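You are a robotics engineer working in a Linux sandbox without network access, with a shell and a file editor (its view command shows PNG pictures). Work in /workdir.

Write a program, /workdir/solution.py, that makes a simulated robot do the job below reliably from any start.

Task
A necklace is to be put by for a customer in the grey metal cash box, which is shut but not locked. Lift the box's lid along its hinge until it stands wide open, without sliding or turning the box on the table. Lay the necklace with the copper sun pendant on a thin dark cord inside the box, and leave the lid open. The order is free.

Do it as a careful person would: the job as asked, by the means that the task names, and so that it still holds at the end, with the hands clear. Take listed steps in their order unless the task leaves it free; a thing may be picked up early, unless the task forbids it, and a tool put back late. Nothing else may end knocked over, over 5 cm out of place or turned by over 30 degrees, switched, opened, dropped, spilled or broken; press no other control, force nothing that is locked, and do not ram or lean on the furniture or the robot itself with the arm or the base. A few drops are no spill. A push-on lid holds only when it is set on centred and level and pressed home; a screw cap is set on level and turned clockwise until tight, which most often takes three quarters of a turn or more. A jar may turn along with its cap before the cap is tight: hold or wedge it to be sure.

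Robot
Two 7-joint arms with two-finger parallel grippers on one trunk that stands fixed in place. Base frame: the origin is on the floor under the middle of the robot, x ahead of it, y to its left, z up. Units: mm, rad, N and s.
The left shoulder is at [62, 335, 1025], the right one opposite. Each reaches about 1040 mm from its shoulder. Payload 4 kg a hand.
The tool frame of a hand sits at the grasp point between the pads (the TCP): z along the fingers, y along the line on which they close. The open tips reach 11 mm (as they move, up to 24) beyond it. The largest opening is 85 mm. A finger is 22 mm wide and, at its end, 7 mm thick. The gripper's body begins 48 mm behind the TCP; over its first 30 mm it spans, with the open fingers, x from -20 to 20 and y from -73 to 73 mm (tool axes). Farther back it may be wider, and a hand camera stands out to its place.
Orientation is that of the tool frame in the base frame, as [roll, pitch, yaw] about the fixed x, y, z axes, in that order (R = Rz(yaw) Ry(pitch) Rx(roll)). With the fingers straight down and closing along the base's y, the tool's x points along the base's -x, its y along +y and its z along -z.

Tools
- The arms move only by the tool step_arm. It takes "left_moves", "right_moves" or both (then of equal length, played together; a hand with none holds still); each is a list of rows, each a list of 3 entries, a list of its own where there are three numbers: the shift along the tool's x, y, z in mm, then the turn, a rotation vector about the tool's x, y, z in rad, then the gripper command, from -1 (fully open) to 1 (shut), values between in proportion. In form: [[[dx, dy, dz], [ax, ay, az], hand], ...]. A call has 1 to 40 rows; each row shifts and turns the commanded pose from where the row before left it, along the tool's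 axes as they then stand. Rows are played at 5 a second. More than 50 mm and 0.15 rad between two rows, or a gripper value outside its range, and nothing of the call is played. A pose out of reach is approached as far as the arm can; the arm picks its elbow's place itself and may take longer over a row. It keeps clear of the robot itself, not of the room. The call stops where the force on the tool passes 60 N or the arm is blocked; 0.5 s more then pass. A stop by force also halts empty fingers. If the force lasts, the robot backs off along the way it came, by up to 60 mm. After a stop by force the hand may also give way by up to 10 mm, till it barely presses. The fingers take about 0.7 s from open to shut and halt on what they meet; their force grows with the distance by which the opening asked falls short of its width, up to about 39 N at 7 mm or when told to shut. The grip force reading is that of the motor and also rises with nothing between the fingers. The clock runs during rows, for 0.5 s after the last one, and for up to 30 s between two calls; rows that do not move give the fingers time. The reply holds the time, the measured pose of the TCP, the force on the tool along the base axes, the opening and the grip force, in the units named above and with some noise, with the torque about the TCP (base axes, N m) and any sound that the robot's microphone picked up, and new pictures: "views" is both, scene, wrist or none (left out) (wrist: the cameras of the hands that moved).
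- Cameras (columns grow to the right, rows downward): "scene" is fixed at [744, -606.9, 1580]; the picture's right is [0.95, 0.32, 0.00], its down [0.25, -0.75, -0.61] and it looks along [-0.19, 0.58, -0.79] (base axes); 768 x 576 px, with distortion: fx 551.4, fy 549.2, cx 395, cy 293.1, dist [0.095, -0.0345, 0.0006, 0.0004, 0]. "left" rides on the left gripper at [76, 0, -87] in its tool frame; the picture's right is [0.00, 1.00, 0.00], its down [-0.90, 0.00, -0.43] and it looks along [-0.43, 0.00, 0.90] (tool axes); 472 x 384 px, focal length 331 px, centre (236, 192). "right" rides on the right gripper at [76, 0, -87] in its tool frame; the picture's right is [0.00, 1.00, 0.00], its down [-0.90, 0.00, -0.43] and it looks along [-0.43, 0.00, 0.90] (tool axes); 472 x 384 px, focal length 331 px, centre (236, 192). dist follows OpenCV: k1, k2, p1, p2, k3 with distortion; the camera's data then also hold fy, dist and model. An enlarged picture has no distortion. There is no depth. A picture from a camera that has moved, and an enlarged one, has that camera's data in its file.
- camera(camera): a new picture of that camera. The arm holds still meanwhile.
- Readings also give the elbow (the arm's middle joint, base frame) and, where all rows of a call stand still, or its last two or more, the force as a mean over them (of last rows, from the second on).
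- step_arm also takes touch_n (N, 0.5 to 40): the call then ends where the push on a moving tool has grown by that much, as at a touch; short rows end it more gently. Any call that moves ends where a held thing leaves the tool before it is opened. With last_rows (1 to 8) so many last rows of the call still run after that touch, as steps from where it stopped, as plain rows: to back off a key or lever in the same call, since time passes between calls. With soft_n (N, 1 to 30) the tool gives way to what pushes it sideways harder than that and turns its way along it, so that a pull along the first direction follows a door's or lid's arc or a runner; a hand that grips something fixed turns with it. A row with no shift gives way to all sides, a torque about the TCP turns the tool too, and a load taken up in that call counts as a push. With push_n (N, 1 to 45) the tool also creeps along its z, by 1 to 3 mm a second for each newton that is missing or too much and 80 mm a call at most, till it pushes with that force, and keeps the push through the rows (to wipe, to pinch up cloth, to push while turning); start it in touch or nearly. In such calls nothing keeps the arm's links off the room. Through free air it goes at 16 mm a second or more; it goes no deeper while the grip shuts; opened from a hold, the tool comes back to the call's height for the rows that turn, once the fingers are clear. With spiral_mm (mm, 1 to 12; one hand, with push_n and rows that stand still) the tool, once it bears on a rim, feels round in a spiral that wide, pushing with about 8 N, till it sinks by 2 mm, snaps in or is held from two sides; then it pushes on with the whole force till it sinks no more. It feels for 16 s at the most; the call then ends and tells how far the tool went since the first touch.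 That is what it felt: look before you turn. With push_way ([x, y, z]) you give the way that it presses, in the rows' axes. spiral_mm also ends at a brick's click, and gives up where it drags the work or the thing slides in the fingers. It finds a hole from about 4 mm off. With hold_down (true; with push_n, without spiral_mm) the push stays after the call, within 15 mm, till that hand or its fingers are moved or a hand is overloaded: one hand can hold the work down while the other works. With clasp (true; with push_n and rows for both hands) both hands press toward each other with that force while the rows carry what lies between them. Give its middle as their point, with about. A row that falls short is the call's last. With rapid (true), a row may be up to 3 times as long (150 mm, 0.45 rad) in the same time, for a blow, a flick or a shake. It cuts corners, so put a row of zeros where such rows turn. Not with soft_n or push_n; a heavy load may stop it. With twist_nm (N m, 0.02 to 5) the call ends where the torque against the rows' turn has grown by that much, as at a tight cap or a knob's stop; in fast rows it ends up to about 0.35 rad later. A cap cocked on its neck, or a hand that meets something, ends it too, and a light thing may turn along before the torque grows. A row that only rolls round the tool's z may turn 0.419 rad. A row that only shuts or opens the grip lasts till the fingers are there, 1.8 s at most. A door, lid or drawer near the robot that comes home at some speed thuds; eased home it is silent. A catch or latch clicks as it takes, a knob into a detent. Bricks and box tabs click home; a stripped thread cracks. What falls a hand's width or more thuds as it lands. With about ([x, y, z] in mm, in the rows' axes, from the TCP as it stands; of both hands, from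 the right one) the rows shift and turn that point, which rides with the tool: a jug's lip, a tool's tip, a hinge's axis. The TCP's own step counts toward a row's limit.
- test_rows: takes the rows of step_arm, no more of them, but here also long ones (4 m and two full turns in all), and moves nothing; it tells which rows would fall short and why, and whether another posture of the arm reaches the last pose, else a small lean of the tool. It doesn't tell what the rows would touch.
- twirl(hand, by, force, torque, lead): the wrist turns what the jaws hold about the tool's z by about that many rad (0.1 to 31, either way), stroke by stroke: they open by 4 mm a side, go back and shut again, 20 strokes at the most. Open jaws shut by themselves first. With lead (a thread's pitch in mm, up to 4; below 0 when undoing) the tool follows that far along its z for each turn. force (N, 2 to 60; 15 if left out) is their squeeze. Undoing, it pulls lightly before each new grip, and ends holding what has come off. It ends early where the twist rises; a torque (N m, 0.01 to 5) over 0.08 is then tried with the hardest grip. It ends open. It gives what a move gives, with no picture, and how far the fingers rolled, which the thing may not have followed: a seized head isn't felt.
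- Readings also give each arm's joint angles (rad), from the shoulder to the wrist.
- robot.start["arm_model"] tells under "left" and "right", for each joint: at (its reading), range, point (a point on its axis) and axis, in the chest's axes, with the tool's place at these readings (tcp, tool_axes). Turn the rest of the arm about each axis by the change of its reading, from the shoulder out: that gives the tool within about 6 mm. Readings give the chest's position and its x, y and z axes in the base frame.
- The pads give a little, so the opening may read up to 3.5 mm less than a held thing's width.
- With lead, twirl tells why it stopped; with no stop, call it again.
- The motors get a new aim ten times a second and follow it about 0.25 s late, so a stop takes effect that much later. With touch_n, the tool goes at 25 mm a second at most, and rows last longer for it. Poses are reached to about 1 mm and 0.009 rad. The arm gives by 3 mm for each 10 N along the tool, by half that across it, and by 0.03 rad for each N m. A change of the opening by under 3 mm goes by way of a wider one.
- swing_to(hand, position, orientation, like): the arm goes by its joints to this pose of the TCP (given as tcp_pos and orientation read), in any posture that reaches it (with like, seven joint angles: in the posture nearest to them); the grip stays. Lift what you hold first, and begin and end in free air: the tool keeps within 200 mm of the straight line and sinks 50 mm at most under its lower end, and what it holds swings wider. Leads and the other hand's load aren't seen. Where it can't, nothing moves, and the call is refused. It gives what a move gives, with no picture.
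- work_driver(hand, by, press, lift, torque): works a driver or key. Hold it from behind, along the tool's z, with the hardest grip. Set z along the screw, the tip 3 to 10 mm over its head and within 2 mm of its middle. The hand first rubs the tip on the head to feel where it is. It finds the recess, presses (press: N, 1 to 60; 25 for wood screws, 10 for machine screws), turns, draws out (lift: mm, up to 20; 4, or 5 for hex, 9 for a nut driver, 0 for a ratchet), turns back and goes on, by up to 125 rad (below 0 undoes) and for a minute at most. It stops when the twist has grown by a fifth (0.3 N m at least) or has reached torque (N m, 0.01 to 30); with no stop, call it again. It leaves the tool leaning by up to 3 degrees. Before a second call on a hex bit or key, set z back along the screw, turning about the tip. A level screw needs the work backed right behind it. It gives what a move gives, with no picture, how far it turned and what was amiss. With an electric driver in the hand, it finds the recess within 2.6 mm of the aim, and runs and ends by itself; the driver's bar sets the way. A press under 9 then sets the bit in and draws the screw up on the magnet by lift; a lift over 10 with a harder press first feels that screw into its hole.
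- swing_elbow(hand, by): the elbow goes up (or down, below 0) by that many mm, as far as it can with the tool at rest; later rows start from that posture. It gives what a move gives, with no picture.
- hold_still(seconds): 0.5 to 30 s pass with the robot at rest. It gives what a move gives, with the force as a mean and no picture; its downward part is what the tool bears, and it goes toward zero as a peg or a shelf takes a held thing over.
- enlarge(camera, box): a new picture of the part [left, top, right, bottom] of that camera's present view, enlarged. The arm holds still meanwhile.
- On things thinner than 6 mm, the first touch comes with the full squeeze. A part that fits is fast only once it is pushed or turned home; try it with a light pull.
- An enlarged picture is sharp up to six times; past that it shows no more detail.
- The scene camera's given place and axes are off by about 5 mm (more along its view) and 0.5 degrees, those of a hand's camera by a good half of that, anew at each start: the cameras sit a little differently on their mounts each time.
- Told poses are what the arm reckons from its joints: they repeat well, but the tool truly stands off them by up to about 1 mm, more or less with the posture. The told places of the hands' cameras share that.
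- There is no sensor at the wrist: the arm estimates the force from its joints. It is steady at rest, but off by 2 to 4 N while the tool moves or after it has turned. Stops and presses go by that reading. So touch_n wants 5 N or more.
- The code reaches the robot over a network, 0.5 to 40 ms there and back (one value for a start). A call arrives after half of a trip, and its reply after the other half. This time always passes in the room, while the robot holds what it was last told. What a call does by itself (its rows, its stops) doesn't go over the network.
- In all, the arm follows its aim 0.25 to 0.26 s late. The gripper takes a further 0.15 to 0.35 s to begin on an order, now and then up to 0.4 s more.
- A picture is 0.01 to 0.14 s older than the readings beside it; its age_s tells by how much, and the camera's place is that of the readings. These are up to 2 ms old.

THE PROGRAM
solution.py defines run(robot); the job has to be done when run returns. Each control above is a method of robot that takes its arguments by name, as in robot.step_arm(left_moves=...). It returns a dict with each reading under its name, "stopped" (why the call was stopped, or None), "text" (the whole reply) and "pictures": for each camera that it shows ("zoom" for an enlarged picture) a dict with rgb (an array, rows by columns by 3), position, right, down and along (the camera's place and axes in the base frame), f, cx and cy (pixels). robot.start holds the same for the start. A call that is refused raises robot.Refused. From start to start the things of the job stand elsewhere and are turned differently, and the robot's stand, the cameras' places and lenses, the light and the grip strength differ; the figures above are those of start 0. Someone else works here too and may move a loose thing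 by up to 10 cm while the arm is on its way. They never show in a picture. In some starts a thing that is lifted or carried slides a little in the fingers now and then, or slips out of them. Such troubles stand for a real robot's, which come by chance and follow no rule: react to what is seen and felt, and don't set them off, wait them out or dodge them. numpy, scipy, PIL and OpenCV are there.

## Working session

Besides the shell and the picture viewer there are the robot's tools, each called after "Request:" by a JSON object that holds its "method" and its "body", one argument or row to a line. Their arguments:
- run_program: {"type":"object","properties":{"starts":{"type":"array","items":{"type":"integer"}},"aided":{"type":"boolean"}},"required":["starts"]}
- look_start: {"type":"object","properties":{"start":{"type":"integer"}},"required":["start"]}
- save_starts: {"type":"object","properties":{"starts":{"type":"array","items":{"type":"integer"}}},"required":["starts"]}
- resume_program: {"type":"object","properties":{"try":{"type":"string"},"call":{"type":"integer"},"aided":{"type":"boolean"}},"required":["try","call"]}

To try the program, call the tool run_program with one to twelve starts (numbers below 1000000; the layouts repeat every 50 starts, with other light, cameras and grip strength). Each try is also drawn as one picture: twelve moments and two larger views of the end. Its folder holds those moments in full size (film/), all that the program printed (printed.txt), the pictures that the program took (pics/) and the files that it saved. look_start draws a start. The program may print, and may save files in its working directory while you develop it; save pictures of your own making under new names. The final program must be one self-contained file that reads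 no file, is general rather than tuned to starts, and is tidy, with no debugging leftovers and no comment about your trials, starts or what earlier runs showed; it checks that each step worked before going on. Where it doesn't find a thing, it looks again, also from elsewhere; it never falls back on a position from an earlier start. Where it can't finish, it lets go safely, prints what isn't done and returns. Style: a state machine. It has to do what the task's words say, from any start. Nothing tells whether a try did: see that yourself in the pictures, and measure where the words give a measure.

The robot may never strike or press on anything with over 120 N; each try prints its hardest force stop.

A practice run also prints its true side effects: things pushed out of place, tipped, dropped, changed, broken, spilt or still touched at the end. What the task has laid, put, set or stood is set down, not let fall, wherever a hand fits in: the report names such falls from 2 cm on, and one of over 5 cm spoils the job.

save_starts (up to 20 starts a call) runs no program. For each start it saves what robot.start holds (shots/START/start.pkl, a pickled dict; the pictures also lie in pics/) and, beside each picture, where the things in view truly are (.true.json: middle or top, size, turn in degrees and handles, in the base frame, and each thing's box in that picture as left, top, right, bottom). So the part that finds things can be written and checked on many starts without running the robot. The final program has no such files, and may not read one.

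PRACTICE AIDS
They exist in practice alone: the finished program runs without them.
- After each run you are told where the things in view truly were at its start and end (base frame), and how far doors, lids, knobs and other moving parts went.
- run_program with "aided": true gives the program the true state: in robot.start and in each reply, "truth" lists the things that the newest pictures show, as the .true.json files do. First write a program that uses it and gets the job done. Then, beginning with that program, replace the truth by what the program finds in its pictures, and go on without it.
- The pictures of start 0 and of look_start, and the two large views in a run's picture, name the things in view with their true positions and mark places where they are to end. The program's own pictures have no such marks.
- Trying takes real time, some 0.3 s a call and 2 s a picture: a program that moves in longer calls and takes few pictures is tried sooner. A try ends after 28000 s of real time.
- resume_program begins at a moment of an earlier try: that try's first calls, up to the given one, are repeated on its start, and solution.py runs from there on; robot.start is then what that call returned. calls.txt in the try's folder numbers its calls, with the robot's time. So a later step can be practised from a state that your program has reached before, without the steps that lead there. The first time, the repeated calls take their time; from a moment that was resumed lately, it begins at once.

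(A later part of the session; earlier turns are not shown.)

Request:
{"method": "run_program", "body": {
  "starts": [42,48,230035,630042,640048,650000,660004,670011,680012,690023]
}}

```text
start 42: the program ran to its end; ended at 153 s after 85 calls; force stops 0; side effects: none; picture: runs/081_start42/film.png
truly, at the start (base frame, mm): lid of the cash box middle [679.0, -388.0, 828.0], turned to -0.0 degrees (shut 0.0, open 100.0); copper sun necklace middle [741.0, 234.0, 753.0], turned -90.0 degrees; cash box middle [675.0, -389.0, 777.0], turned -78.0 degrees; green stone pendant middle [631.0, 85.0, 759.0], turned -90.0 degrees; turquoise shell pendant middle [630.0, 32.0, 757.0], turned -90.0 degrees; drop charm middle [627.0, 63.0, 756.0], turned -90.0 degrees; dolphin charm middle [636.0, 53.0, 756.0], turned -90.0 degrees; shell charm middle [652.0, 48.0, 756.0], turned -90.0 degrees; malachite stone charm middle [645.0, 17.0, 757.0], turned -90.0 degrees; seahorse charm middle [659.0, 58.0, 758.0], turned -90.0 degrees; linen liner middle [652.0, 50.0, 753.0], turned -90.0 degrees; malachite sun pendant middle [635.0, -22.0, 758.0], turned -90.0 degrees; copper sun charm middle [666.0, 35.0, 758.0], turned -90.0 degrees; lapis pendant middle [672.0, 82.0, 758.0], turned -90.0 degrees; copper bangle middle [647.0, 150.0, 756.0], turned -90.0 degrees; fish bead middle [676.0, 12.0, 757.0], turned -90.0 degrees
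truly, at the end (base frame, mm): lid of the cash box middle [789.0, -364.0, 878.0], turned to 100.0 degrees (shut 0.0, open 100.0); copper sun necklace middle [678.0, -370.0, 757.0], turned -130.0 degrees; open cash box top [681.0, -388.0, 753.0], turned -77.0 degrees; cash box middle [676.0, -389.0, 777.0], turned -77.0 degrees; cash box key middle [612.0, -410.0, 785.0], turned to 90.0 degrees (shut 0.0, open 90.0); rose quartz earring middle [693.0, 355.0, 754.0], turned -90.0 degrees; wire heart earring middle [683.0, 303.0, 752.0], turned -90.0 degrees; large hoop earring middle [742.0, 337.0, 751.0], turned -90.0 degrees; large hoop earring middle [740.0, 313.0, 751.0], turned -90.0 degrees; wire heart earring middle [684.0, 268.0, 753.0], turned -90.0 degrees; rose quartz earring middle [686.0, 408.0, 754.0], turned -90.0 degrees; fluted hoop earring middle [636.0, 360.0, 751.0], turned -90.0 degrees; beaded ring earring middle [633.0, 305.0, 752.0], turned -90.0 degrees; oval hoop earring middle [738.0, 278.0, 752.0], turned -90.0 degrees; thick hoop earring middle [769.0, 330.0, 752.0], turned -90.0 degrees; fluted hoop earring middle [638.0, 391.0, 751.0], turned -90.0 degrees
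truly, parts that move: lid of the cash box turns from 0 (shut) to 100 (open) degrees: -0 at the start, -0 to 100 on the way, 100 at the end; cash box key turns from 0 (shut) to 90 (open) degrees: 90 at the start, 90 to 90 on the way, 90 at the end

start 48: the program ran to its end; ended at 148 s after 91 calls; force stops 0; side effects: none; picture: runs/081_start48/film.png
truly, at the start (base frame, mm): lid of the cash box middle [675.0, -254.0, 828.0], turned to -0.0 degrees (shut 0.0, open 100.0); copper sun necklace middle [741.0, 334.0, 753.0], turned -90.0 degrees; cash box middle [678.0, -254.0, 777.0], turned 94.0 degrees; malachite sun pendant middle [635.0, 78.0, 758.0], turned -90.0 degrees; lapis sun pendant middle [635.0, 23.0, 758.0], turned -90.0 degrees; turquoise shell pendant middle [630.0, 132.0, 757.0], turned -90.0 degrees; linen liner middle [652.0, 48.0, 754.0], turned -90.0 degrees; garnet sun pendant middle [675.0, 50.0, 758.0], turned -90.0 degrees; dolphin charm middle [636.0, 153.0, 756.0], turned -90.0 degrees; drop charm middle [627.0, 163.0, 756.0], turned -90.0 degrees; fish bead middle [676.0, 112.0, 757.0], turned -90.0 degrees; shell charm middle [652.0, 148.0, 756.0], turned -90.0 degrees; copper sun charm middle [666.0, 135.0, 758.0], turned -90.0 degrees; linen liner middle [652.0, 150.0, 753.0], turned -90.0 degrees; green stone pendant middle [631.0, 185.0, 759.0], turned -90.0 degrees; seahorse charm middle [659.0, 158.0, 758.0], turned -90.0 degrees
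truly, at the end (base frame, mm): lid of the cash box middle [562.0, -263.0, 878.0], turned to 100.0 degrees (shut 0.0, open 100.0); copper sun necklace middle [654.0, -264.0, 757.0], turned -14.0 degrees; open cash box top [673.0, -255.0, 753.0], turned 94.0 degrees; cash box middle [678.0, -255.0, 777.0], turned 94.0 degrees; cash box key middle [744.0, -243.0, 785.0], turned to 90.0 degrees (shut 0.0, open 90.0); wire heart earring middle [684.0, 368.0, 753.0], turned -90.0 degrees; wide plain copper ring middle [727.0, 251.0, 765.0], turned -90.0 degrees; jasper copper ring middle [740.0, 275.0, 757.0], turned -90.0 degrees; oval hoop earring middle [741.0, 359.0, 752.0], turned -90.0 degrees; oval hoop earring middle [738.0, 378.0, 752.0], turned -90.0 degrees; wire heart earring middle [683.0, 403.0, 752.0], turned -90.0 degrees; beaded ring earring middle [634.0, 378.0, 752.0], turned -90.0 degrees; copper bangle middle [647.0, 250.0, 756.0], turned -90.0 degrees; carnelian copper ring middle [788.0, 263.0, 766.0], turned -91.0 degrees; linen liner middle [652.0, 252.0, 754.0], turned -90.0 degrees; amethyst copper ring middle [747.0, 248.0, 757.0], turned -90.0 degrees
truly, parts that move: lid of the cash box turns from 0 (shut) to 100 (open) degrees: -0 at the start, -0 to 100 on the way, 100 at the end; cash box key turns from 0 (shut) to 90 (open) degrees: 90 at the start, 90 to 90 on the way, 90 at the end

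start 230035: the program ran to its end; ended at 165 s after 88 calls; force stops 0; side effects: copper sun necklace was let fall 3 cm into its place; picture: runs/081_start230035/film.png
truly, at the start (base frame, mm): lid of the cash box middle [742.0, -417.0, 828.0], turned to -0.0 degrees (shut 0.0, open 100.0); copper sun necklace middle [791.0, 284.0, 753.0], turned -90.0 degrees; cash box middle [740.0, -419.0, 777.0], turned -47.0 degrees; turquoise shell pendant middle [680.0, 82.0, 757.0], turned -90.0 degrees; malachite sun pendant middle [685.0, 28.0, 758.0], turned -90.0 degrees; lapis sun pendant middle [685.0, -27.0, 758.0], turned -90.0 degrees; cash box key middle [695.0, -470.0, 785.0], turned to 90.0 degrees (shut 0.0, open 90.0); dolphin charm middle [686.0, 103.0, 756.0], turned -90.0 degrees; green stone pendant middle [681.0, 135.0, 759.0], turned -90.0 degrees; linen liner middle [702.0, -2.0, 754.0], turned -90.0 degrees
truly, at the end (base frame, mm): lid of the cash box middle [825.0, -340.0, 878.0], turned to 100.0 degrees (shut 0.0, open 100.0); copper sun necklace middle [729.0, -411.0, 757.0], turned -105.0 degrees; open cash box top [743.0, -416.0, 753.0], turned -48.0 degrees; cash box middle [740.0, -419.0, 777.0], turned -48.0 degrees; cash box key middle [695.0, -469.0, 785.0], turned to 90.0 degrees (shut 0.0, open 90.0); beaded ring earring middle [684.0, 328.0, 752.0], turned -90.0 degrees; beaded ring earring middle [683.0, 355.0, 752.0], turned -90.0 degrees; wire heart earring middle [734.0, 318.0, 753.0], turned -90.0 degrees; wire heart earring middle [733.0, 353.0, 752.0], turned -90.0 degrees; fluted hoop earring middle [686.0, 410.0, 751.0], turned -90.0 degrees; rose quartz earring middle [743.0, 405.0, 754.0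], turned -90.0 degrees; oval hoop earring middle [788.0, 328.0, 752.0], turned -90.0 degrees; oval hoop earring middle [791.0, 309.0, 752.0], turned -90.0 degrees; large hoop earring middle [791.0, 363.0, 751.0], turned -90.0 degrees; fluted hoop earring middle [688.0, 441.0, 751.0], turned -90.0 degrees; large hoop earring middle [792.0, 387.0, 751.0], turned -90.0 degrees
truly, parts that move: lid of the cash box turns from 0 (shut) to 100 (open) degrees: -0 at the start, -0 to 100 on the way, 100 at the end; cash box key turns from 0 (shut) to 90 (open) degrees: 90 at the start, 90 to 90 on the way, 90 at the end

start 630042: the program ran to its end; ended at 157 s after 85 calls; force stops 0; side effects: none; picture: runs/081_start630042/film.png
truly, at the start (base frame, mm): lid of the cash box middle [679.0, -388.0, 828.0], turned to -0.0 degrees (shut 0.0, open 100.0); copper sun necklace middle [741.0, 234.0, 753.0], turned -90.0 degrees; cash box middle [675.0, -389.0, 777.0], turned -78.0 degrees; turquoise shell pendant middle [630.0, 32.0, 757.0], turned -90.0 degrees; malachite sun pendant middle [635.0, -22.0, 758.0], turned -90.0 degrees; drop charm middle [627.0, 63.0, 756.0], turned -90.0 degrees; dolphin charm middle [636.0, 53.0, 756.0], turned -90.0 degrees; green stone pendant middle [631.0, 85.0, 759.0], turned -90.0 degrees; lapis sun pendant middle [635.0, -77.0, 758.0], turned -90.0 degrees; shell charm middle [652.0, 48.0, 756.0], turned -90.0 degrees; linen liner middle [652.0, 50.0, 753.0], turned -90.0 degrees; linen liner middle [652.0, -52.0, 754.0], turned -90.0 degrees; seahorse charm middle [659.0, 58.0, 758.0], turned -90.0 degrees; copper sun charm middle [666.0, 35.0, 758.0], turned -90.0 degrees; fish bead middle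 [676.0, 12.0, 757.0], turned -90.0 degrees; garnet sun pendant middle [675.0, -50.0, 758.0], turned -90.0 degrees
truly, at the end (base frame, mm): lid of the cash box middle [789.0, -364.0, 878.0], turned to 100.0 degrees (shut 0.0, open 100.0); copper sun necklace middle [678.0, -370.0, 757.0], turned -131.0 degrees; open cash box top [680.0, -388.0, 753.0], turned -77.0 degrees; cash box middle [676.0, -389.0, 777.0], turned -77.0 degrees; cash box key middle [612.0, -410.0, 785.0], turned to 90.0 degrees (shut 0.0, open 90.0); rose quartz earring middle [693.0, 355.0, 754.0], turned -90.0 degrees; wire heart earring middle [683.0, 303.0, 752.0], turned -90.0 degrees; large hoop earring middle [742.0, 337.0, 751.0], turned -90.0 degrees; large hoop earring middle [740.0, 313.0, 751.0], turned -90.0 degrees; wire heart earring middle [684.0, 268.0, 753.0], turned -90.0 degrees; fluted hoop earring middle [636.0, 360.0, 751.0], turned -90.0 degrees; rose quartz earring middle [686.0, 408.0, 754.0], turned -90.0 degrees; beaded ring earring middle [633.0, 305.0, 752.0], turned -90.0 degrees; oval hoop earring middle [738.0, 278.0, 752.0], turned -90.0 degrees; thick hoop earring middle [769.0, 330.0, 752.0], turned -90.0 degrees; beaded ring earring middle [634.0, 278.0, 752.0], turned -90.0 degrees
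truly, parts that move: lid of the cash box turns from 0 (shut) to 100 (open) degrees: -0 at the start, -0 to 100 on the way, 100 at the end; cash box key turns from 0 (shut) to 90 (open) degrees: 90 at the start, 90 to 90 on the way, 90 at the end

start 640048: the program ran to its end; ended at 176 s after 104 calls; force stops 0; side effects: sun cord was dropped, not set down; copper sun necklace was let fall 6 cm into its place; picture: runs/081_start640048/film.png
truly, at the start (base frame, mm): lid of the cash box middle [675.0, -254.0, 828.0], turned to -0.0 degrees (shut 0.0, open 100.0); copper sun necklace middle [741.0, 334.0, 753.0], turned -90.0 degrees; cash box middle [679.0, -254.0, 777.0], turned 94.0 degrees; cash box key middle [745.0, -242.0, 785.0], turned to 90.0 degrees (shut 0.0, open 90.0); turquoise shell pendant middle [630.0, 132.0, 757.0], turned -90.0 degrees; malachite sun pendant middle [635.0, 78.0, 758.0], turned -90.0 degrees; dolphin charm middle [636.0, 153.0, 756.0], turned -90.0 degrees; green stone pendant middle [631.0, 185.0, 759.0], turned -90.0 degrees; lapis sun pendant middle [635.0, 23.0, 758.0], turned -90.0 degrees; shell charm middle [652.0, 148.0, 756.0], turned -90.0 degrees; linen liner middle [652.0, 48.0, 754.0], turned -90.0 degrees; linen liner middle [652.0, 150.0, 753.0], turned -90.0 degrees; seahorse charm middle [659.0, 158.0, 758.0], turned -90.0 degrees; copper sun charm middle [666.0, 136.0, 758.0], turned -90.0 degrees; fish bead middle [676.0, 112.0, 757.0], turned -90.0 degrees; garnet sun pendant middle [675.0, 50.0, 758.0], turned -90.0 degrees
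truly, at the end (base frame, mm): lid of the cash box middle [560.0, -262.0, 878.0], turned to 100.0 degrees (shut 0.0, open 100.0); copper sun necklace middle [677.0, -260.0, 757.0], turned -14.0 degrees; open cash box top [671.0, -255.0, 753.0], turned 94.0 degrees; cash box middle [675.0, -255.0, 777.0], turned 94.0 degrees; cash box key middle [742.0, -243.0, 785.0], turned to 90.0 degrees (shut 0.0, open 90.0); wire heart earring middle [684.0, 368.0, 753.0], turned -90.0 degrees; wide plain copper ring middle [727.0, 251.0, 765.0], turned -90.0 degrees; jasper copper ring middle [740.0, 276.0, 757.0], turned -90.0 degrees; oval hoop earring middle [741.0, 359.0, 752.0], turned -90.0 degrees; oval hoop earring middle [738.0, 378.0, 752.0], turned -90.0 degrees; beaded ring earring middle [634.0, 378.0, 752.0], turned -90.0 degrees; wire heart earring middle [683.0, 403.0, 752.0], turned -90.0 degrees; copper bangle middle [647.0, 250.0, 756.0], turned -90.0 degrees; carnelian copper ring middle [788.0, 263.0, 766.0], turned -91.0 degrees; linen liner middle [652.0, 253.0, 754.0], turned -90.0 degrees; beaded ring earring middle [633.0, 405.0, 752.0], turned -90.0 degrees
truly, parts that move: lid of the cash box turns from 0 (shut) to 100 (open) degrees: -0 at the start, -0 to 100 on the way, 100 at the end; cash box key turns from 0 (shut) to 90 (open) degrees: 90 at the start, 90 to 90 on the way, 90 at the end

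start 650000: the program ran to its end; ended at 143 s after 88 calls; force stops 0; side effects: none; picture: runs/081_start650000/film.png
truly, at the start (base frame, mm): lid of the cash box middle [667.0, -242.0, 828.0], turned to -0.0 degrees (shut 0.0, open 100.0); copper sun necklace middle [691.0, 284.0, 753.0], turned -90.0 degrees; cash box middle [670.0, -242.0, 777.0], turned 88.0 degrees; turquoise shell pendant middle [580.0, 82.0, 757.0], turned -90.0 degrees; drop charm middle [577.0, 113.0, 756.0], turned -90.0 degrees; green stone pendant middle [581.0, 135.0, 759.0], turned -90.0 degrees; dolphin charm middle [586.0, 103.0, 756.0], turned -90.0 degrees; malachite sun pendant middle [585.0, 28.0, 758.0], turned -90.0 degrees; shell charm middle [602.0, 98.0, 756.0], turned -90.0 degrees; linen liner middle [602.0, 100.0, 753.0], turned -90.0 degrees; seahorse charm middle [609.0, 108.0, 758.0], turned -90.0 degrees; copper sun charm middle [616.0, 85.0, 758.0], turned -90.0 degrees; lapis pendant middle [622.0, 132.0, 758.0], turned -90.0 degrees; fish bead middle [626.0, 62.0, 757.0], turned -90.0 degrees; lapis sun pendant middle [585.0, -27.0, 758.0], turned -90.0 degrees; linen liner middle [602.0, -2.0, 754.0], turned -90.0 degrees
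truly, at the end (base frame, mm): lid of the cash box middle [553.0, -238.0, 878.0], turned to 100.0 degrees (shut 0.0, open 100.0); copper sun necklace middle [632.0, -248.0, 757.0], turned -16.0 degrees; open cash box top [665.0, -242.0, 753.0], turned 88.0 degrees; cash box middle [669.0, -242.0, 777.0], turned 88.0 degrees; cash box key middle [737.0, -238.0, 785.0], turned to 90.0 degrees (shut 0.0, open 90.0); oval hoop earring middle [688.0, 328.0, 752.0], turned -90.0 degrees; jewellery brush middle [840.0, -290.0, 767.0], turned -90.0 degrees; oval hoop earring middle [691.0, 309.0, 752.0], turned -90.0 degrees; large hoop earring middle [691.0, 363.0, 751.0], turned -90.0 degrees; oblong hoop earring middle [723.0, 329.0, 751.0], turned -90.0 degrees; thick hoop earring middle [726.0, 360.0, 752.0], turned -90.0 degrees; oblong hoop earring middle [726.0, 314.0, 751.0], turned -90.0 degrees; wire heart earring middle [634.0, 318.0, 753.0], turned -90.0 degrees; thick hoop earring middle [719.0, 380.0, 752.0], turned -90.0 degrees; large hoop earring middle [692.0, 387.0, 751.0], turned -90.0 degrees; wire heart earring middle [633.0, 353.0, 752.0], turned -90.0 degrees
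truly, parts that move: lid of the cash box turns from 0 (shut) to 100 (open) degrees: -0 at the start, -0 to 100 on the way, 100 at the end; cash box key turns from 0 (shut) to 90 (open) degrees: 90 at the start, 90 to 90 on the way, 90 at the end

start 660004: the program ran to its end; ended at 144 s after 84 calls; force stops 0; side effects: none; picture: runs/081_start660004/film.png
truly, at the start (base frame, mm): lid of the cash box middle [647.0, -345.0, 828.0], turned to -0.0 degrees (shut 0.0, open 100.0); copper sun necklace middle [691.0, 284.0, 753.0], turned -90.0 degrees; cash box middle [650.0, -347.0, 777.0], turned 55.0 degrees; turquoise shell pendant middle [580.0, 82.0, 757.0], turned -90.0 degrees; drop charm middle [577.0, 113.0, 756.0], turned -90.0 degrees; dolphin charm middle [586.0, 103.0, 756.0], turned -90.0 degrees; malachite sun pendant middle [585.0, 28.0, 758.0], turned -90.0 degrees; green stone pendant middle [581.0, 135.0, 759.0], turned -90.0 degrees; shell charm middle [602.0, 98.0, 756.0], turned -90.0 degrees; seahorse charm middle [609.0, 108.0, 758.0], turned -90.0 degrees; copper sun charm middle [616.0, 85.0, 758.0], turned -90.0 degrees; linen liner middle [602.0, 100.0, 753.0], turned -90.0 degrees; fish bead middle [626.0, 62.0, 757.0], turned -90.0 degrees; lapis pendant middle [622.0, 132.0, 758.0], turned -90.0 degrees; enamel charm middle [641.0, 78.0, 756.0], turned -90.0 degrees; linen liner middle [602.0, -2.0, 754.0], turned -90.0 degrees
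truly, at the end (base frame, mm): lid of the cash box middle [553.0, -280.0, 878.0], turned to 100.0 degrees (shut 0.0, open 100.0); copper sun necklace middle [618.0, -339.0, 757.0], turned -49.0 degrees; open cash box top [644.0, -343.0, 753.0], turned 55.0 degrees; cash box middle [648.0, -346.0, 777.0], turned 55.0 degrees; cash box key middle [707.0, -379.0, 785.0], turned to 90.0 degrees (shut 0.0, open 90.0); oval hoop earring middle [688.0, 328.0, 752.0], turned -90.0 degrees; oval hoop earring middle [691.0, 309.0, 752.0], turned -90.0 degrees; large hoop earring middle [691.0, 363.0, 751.0], turned -90.0 degrees; oblong hoop earring middle [723.0, 329.0, 751.0], turned -90.0 degrees; oblong hoop earring middle [726.0, 314.0, 751.0], turned -90.0 degrees; thick hoop earring middle [726.0, 360.0, 752.0], turned -90.0 degrees; wire heart earring middle [634.0, 318.0, 753.0], turned -90.0 degrees; thick hoop earring middle [719.0, 380.0, 752.0], turned -90.0 degrees; large hoop earring middle [692.0, 387.0, 751.0], turned -90.0 degrees; wire heart earring middle [633.0, 353.0, 752.0], turned -90.0 degrees; round hoop earring middle [751.0, 358.0, 752.0], turned -90.0 degrees
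truly, parts that move: lid of the cash box turns from 0 (shut) to 100 (open) degrees: -0 at the start, -0 to 100 on the way, 100 at the end; cash box key turns from 0 (shut) to 90 (open) degrees: 90 at the start, 90 to 90 on the way, 90 at the end

start 670011: the program ran to its end; ended at 148 s after 84 calls; force stops 0; side effects: none; picture: runs/081_start670011/film.png
truly, at the start (base frame, mm): lid of the cash box middle [608.0, -419.0, 828.0], turned to -0.0 degrees (shut 0.0, open 100.0); copper sun necklace middle [691.0, 234.0, 753.0], turned -90.0 degrees; cash box middle [611.0, -420.0, 777.0], turned 78.0 degrees; malachite sun pendant middle [585.0, -22.0, 758.0], turned -90.0 degrees; turquoise shell pendant middle [580.0, 32.0, 757.0], turned -90.0 degrees; lapis sun pendant middle [585.0, -77.0, 758.0], turned -90.0 degrees; drop charm middle [577.0, 63.0, 756.0], turned -90.0 degrees; dolphin charm middle [586.0, 53.0, 756.0], turned -90.0 degrees; linen liner middle [602.0, -52.0, 754.0], turned -90.0 degrees; green stone pendant middle [581.0, 85.0, 759.0], turned -90.0 degrees; shell charm middle [602.0, 48.0, 756.0], turned -90.0 degrees; linen liner middle [602.0, 50.0, 753.0], turned -90.0 degrees; seahorse charm middle [609.0, 58.0, 758.0], turned -90.0 degrees; copper sun charm middle [616.0, 36.0, 758.0], turned -90.0 degrees; garnet sun pendant middle [625.0, -50.0, 758.0], turned -90.0 degrees; fish bead middle [626.0, 12.0, 757.0], turned -90.0 degrees
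truly, at the end (base frame, mm): lid of the cash box middle [497.0, -395.0, 878.0], turned to 100.0 degrees (shut 0.0, open 100.0); copper sun necklace middle [575.0, -422.0, 757.0], turned -26.0 degrees; open cash box top [606.0, -418.0, 753.0], turned 78.0 degrees; cash box middle [610.0, -419.0, 777.0], turned 78.0 degrees; cash box key middle [677.0, -427.0, 785.0], turned to 90.0 degrees (shut 0.0, open 90.0); large hoop earring middle [692.0, 337.0, 751.0], turned -90.0 degrees; large hoop earring middle [690.0, 313.0, 751.0], turned -90.0 degrees; thick hoop earring middle [719.0, 330.0, 752.0], turned -90.0 degrees; rose quartz earring middle [643.0, 355.0, 754.0], turned -90.0 degrees; thick hoop earring middle [726.0, 310.0, 752.0], turned -90.0 degrees; round hoop earring middle [746.0, 326.0, 752.0], turned -90.0 degrees; oval hoop earring middle [688.0, 278.0, 752.0], turned -90.0 degrees; wire heart earring middle [700.0, 395.0, 752.0], turned -90.0 degrees; wire heart earring middle [633.0, 303.0, 752.0], turned -90.0 degrees; oblong hoop earring middle [723.0, 279.0, 751.0], turned -90.0 degrees; round hoop earring middle [751.0, 308.0, 752.0], turned -90.0 degrees
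truly, parts that move: lid of the cash box turns from 0 (shut) to 100 (open) degrees: -0 at the start, -0 to 100 on the way, 100 at the end; cash box key turns from 0 (shut) to 90 (open) degrees: 90 at the start, 90 to 90 on the way, 90 at the end

start 680012: the program ran to its end; ended at 154 s after 87 calls; force stops 0; side effects: none; picture: runs/081_start680012/film.png
truly, at the start (base frame, mm): lid of the cash box middle [752.0, -252.0, 828.0], turned to -0.0 degrees (shut 0.0, open 100.0); copper sun necklace middle [791.0, 284.0, 753.0], turned -90.0 degrees; cash box middle [751.0, -255.0, 777.0], turned -11.0 degrees; turquoise shell pendant middle [680.0, 82.0, 757.0], turned -90.0 degrees; drop charm middle [677.0, 113.0, 756.0], turned -90.0 degrees; green stone pendant middle [681.0, 135.0, 759.0], turned -90.0 degrees; dolphin charm middle [686.0, 103.0, 756.0], turned -90.0 degrees; malachite sun pendant middle [685.0, 28.0, 758.0], turned -90.0 degrees; shell charm middle [702.0, 98.0, 756.0], turned -90.0 degrees; linen liner middle [702.0, 100.0, 753.0], turned -90.0 degrees; seahorse charm middle [709.0, 108.0, 758.0], turned -90.0 degrees; lapis sun pendant middle [685.0, -27.0, 758.0], turned -90.0 degrees; copper sun charm middle [716.0, 86.0, 758.0], turned -90.0 degrees; linen liner middle [702.0, -2.0, 754.0], turned -90.0 degrees; copper bangle middle [697.0, 200.0, 756.0], turned -90.0 degrees; lapis pendant middle [722.0, 132.0, 758.0], turned -90.0 degrees
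truly, at the end (base frame, mm): lid of the cash box middle [772.0, -141.0, 878.0], turned to 100.0 degrees (shut 0.0, open 100.0); copper sun necklace middle [740.0, -263.0, 757.0], turned -66.0 degrees; open cash box top [751.0, -250.0, 753.0], turned -11.0 degrees; cash box middle [751.0, -254.0, 777.0], turned -11.0 degrees; cash box key middle [745.0, -322.0, 785.0], turned to 90.0 degrees (shut 0.0, open 90.0); beaded ring earring middle [684.0, 328.0, 752.0], turned -90.0 degrees; beaded ring earring middle [683.0, 355.0, 752.0], turned -90.0 degrees; wire heart earring middle [734.0, 318.0, 753.0], turned -90.0 degrees; wire heart earring middle [733.0, 353.0, 752.0], turned -90.0 degrees; fluted hoop earring middle [686.0, 410.0, 751.0], turned -90.0 degrees; rose quartz earring middle [743.0, 405.0, 754.0], turned -90.0 degrees; oval hoop earring middle [788.0, 328.0, 752.0], turned -90.0 degrees; oval hoop earring middle [791.0, 309.0, 752.0], turned -90.0 degrees; large hoop earring middle [790.0, 363.0, 751.0], turned -90.0 degrees; fluted hoop earring middle [688.0, 442.0, 751.0], turned -90.0 degrees; large hoop earring middle [792.0, 387.0, 751.0], turned -90.0 degrees
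truly, parts that move: lid of the cash box turns from 0 (shut) to 100 (open) degrees: -0 at the start, -0 to 100 on the way, 100 at the end; cash box key turns from 0 (shut) to 90 (open) degrees: 90 at the start, 90 to 90 on the way, 90 at the end

start 690023: the program ran to its end; ended at 179 s after 99 calls; force stops 0; side effects: none; picture: runs/081_start690023/film.png
truly, at the start (base frame, mm): lid of the cash box middle [772.0, -343.0, 828.0], turned to -0.0 degrees (shut 0.0, open 100.0); copper sun necklace middle [791.0, 284.0, 753.0], turned -90.0 degrees; cash box middle [775.0, -342.0, 777.0], turned 108.0 degrees; turquoise shell pendant middle [680.0, 82.0, 757.0], turned -90.0 degrees; drop charm middle [677.0, 113.0, 756.0], turned -90.0 degrees; green stone pendant middle [681.0, 135.0, 759.0], turned -90.0 degrees; dolphin charm middle [686.0, 103.0, 756.0], turned -90.0 degrees; malachite sun pendant middle [685.0, 28.0, 758.0], turned -90.0 degrees; shell charm middle [702.0, 98.0, 756.0], turned -90.0 degrees; linen liner middle [702.0, 100.0, 753.0], turned -90.0 degrees; seahorse charm middle [709.0, 108.0, 758.0], turned -90.0 degrees; lapis sun pendant middle [685.0, -27.0, 758.0], turned -90.0 degrees; copper sun charm middle [716.0, 85.0, 758.0], turned -90.0 degrees; linen liner middle [702.0, -2.0, 754.0], turned -90.0 degrees; copper bangle middle [697.0, 200.0, 756.0], turned -90.0 degrees; lapis pendant middle [722.0, 132.0, 758.0], turned -90.0 degrees
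truly, at the end (base frame, mm): lid of the cash box middle [661.0, -377.0, 878.0], turned to 100.0 degrees (shut 0.0, open 100.0); copper sun necklace middle [768.0, -335.0, 757.0], turned -137.0 degrees; open cash box top [767.0, -343.0, 753.0], turned 108.0 degrees; cash box middle [771.0, -342.0, 777.0], turned 108.0 degrees; cash box key middle [833.0, -315.0, 785.0], turned to 90.0 degrees (shut 0.0, open 90.0); jewellery brush middle [940.0, -290.0, 767.0], turned -90.0 degrees; beaded ring earring middle [684.0, 328.0, 752.0], turned -90.0 degrees; beaded ring earring middle [683.0, 355.0, 752.0], turned -90.0 degrees; wire heart earring middle [734.0, 318.0, 753.0], turned -90.0 degrees; wire heart earring middle [733.0, 353.0, 752.0], turned -90.0 degrees; turquoise wrapped pendant middle [922.0, -373.0, 754.0], turned -90.0 degrees; fluted hoop earring middle [686.0, 410.0, 751.0], turned -90.0 degrees; rose quartz earring middle [743.0, 405.0, 754.0], turned -90.0 degrees; oval hoop earring middle [788.0, 328.0, 752.0], turned -90.0 degrees; oval hoop earring middle [791.0, 309.0, 752.0], turned -90.0 degrees; large hoop earring middle [791.0, 363.0, 751.0], turned -90.0 degrees
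truly, parts that move: lid of the cash box turns from 0 (shut) to 100 (open) degrees: -0 at the start, -0 to 100 on the way, 100 at the end; cash box key turns from 0 (shut) to 90 (open) degrees: 90 at the start, 90 to 90 on the way, 90 at the end
approach_lid: the box is not where it was
```

```bash
cd /workdir; ls runs | tail -15; ls runs/081_start640048 runs/081_start640048/film; cat runs/081_start640048/printed.txt; cat runs/081_start640048/calls.txt | cut -c1-200 | tail -60
```

```text
076_start42
077_start42
078_start42
079_start42
080_start48
081_start230035
081_start42
081_start48
081_start630042
081_start640048
081_start650000
081_start660004
081_start670011
081_start680012
081_start690023
runs/081_start640048:
calls.txt
film
film.png
pics
printed.txt
solution.py

runs/081_start640048/film:
00_0s.png
01_7s.png
02_31s.png
03_45s.png
04_61s.png
05_73s.png
06_95s.png
07_109s.png
08_124s.png
09_139s.png
10_165s.png
11_176s.png
45 77.1 s step_arm
46 79.8 s step_arm
47 82.7 s step_arm
48 82.7 s camera
49 84.2 s step_arm
50 86.5 s step_arm
51 89.6 s step_arm
52 94.8 s step_arm
53 94.8 s camera
54 96.7 s step_arm
55 103.5 s swing_to
56 104.3 s step_arm
57 105.1 s step_arm
58 105.1 s camera
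59 105.3 s enlarge
60 106.1 s step_arm
61 107.4 s step_arm
62 107.4 s camera
63 107.5 s enlarge
64 108.5 s step_arm
65 108.5 s camera
66 108.6 s enlarge
67 109.5 s step_arm
68 116.5 s swing_to
69 117.2 s step_arm
70 118.0 s step_arm
71 123.7 s step_arm
72 129.2 s step_arm
73 130.8 s step_arm
74 135.5 s step_arm
75 138.8 s step_arm
76 139.6 s step_arm
77 139.7 s test_rows
78 142.3 s step_arm
79 143.1 s step_arm
80 143.1 s camera
81 144.6 s step_arm
82 144.6 s camera
83 145.9 s step_arm
84 145.9 s camera
85 148.1 s step_arm
86 148.2 s test_rows
87 151.9 s step_arm
88 153.0 s step_arm
89 154.8 s step_arm
90 157.1 s step_arm
91 158.8 s step_arm
92 161.6 s step_arm
93 163.1 s step_arm
94 165.4 s step_arm
95 166.2 s step_arm
96 167.8 s step_arm
97 167.9 s test_rows
98 171.4 s step_arm
99 172.2 s step_arm
100 172.2 s camera
101 174.3 s step_arm
102 174.3 s camera
103 176.3 s step_arm
104 176.4 s camera
```

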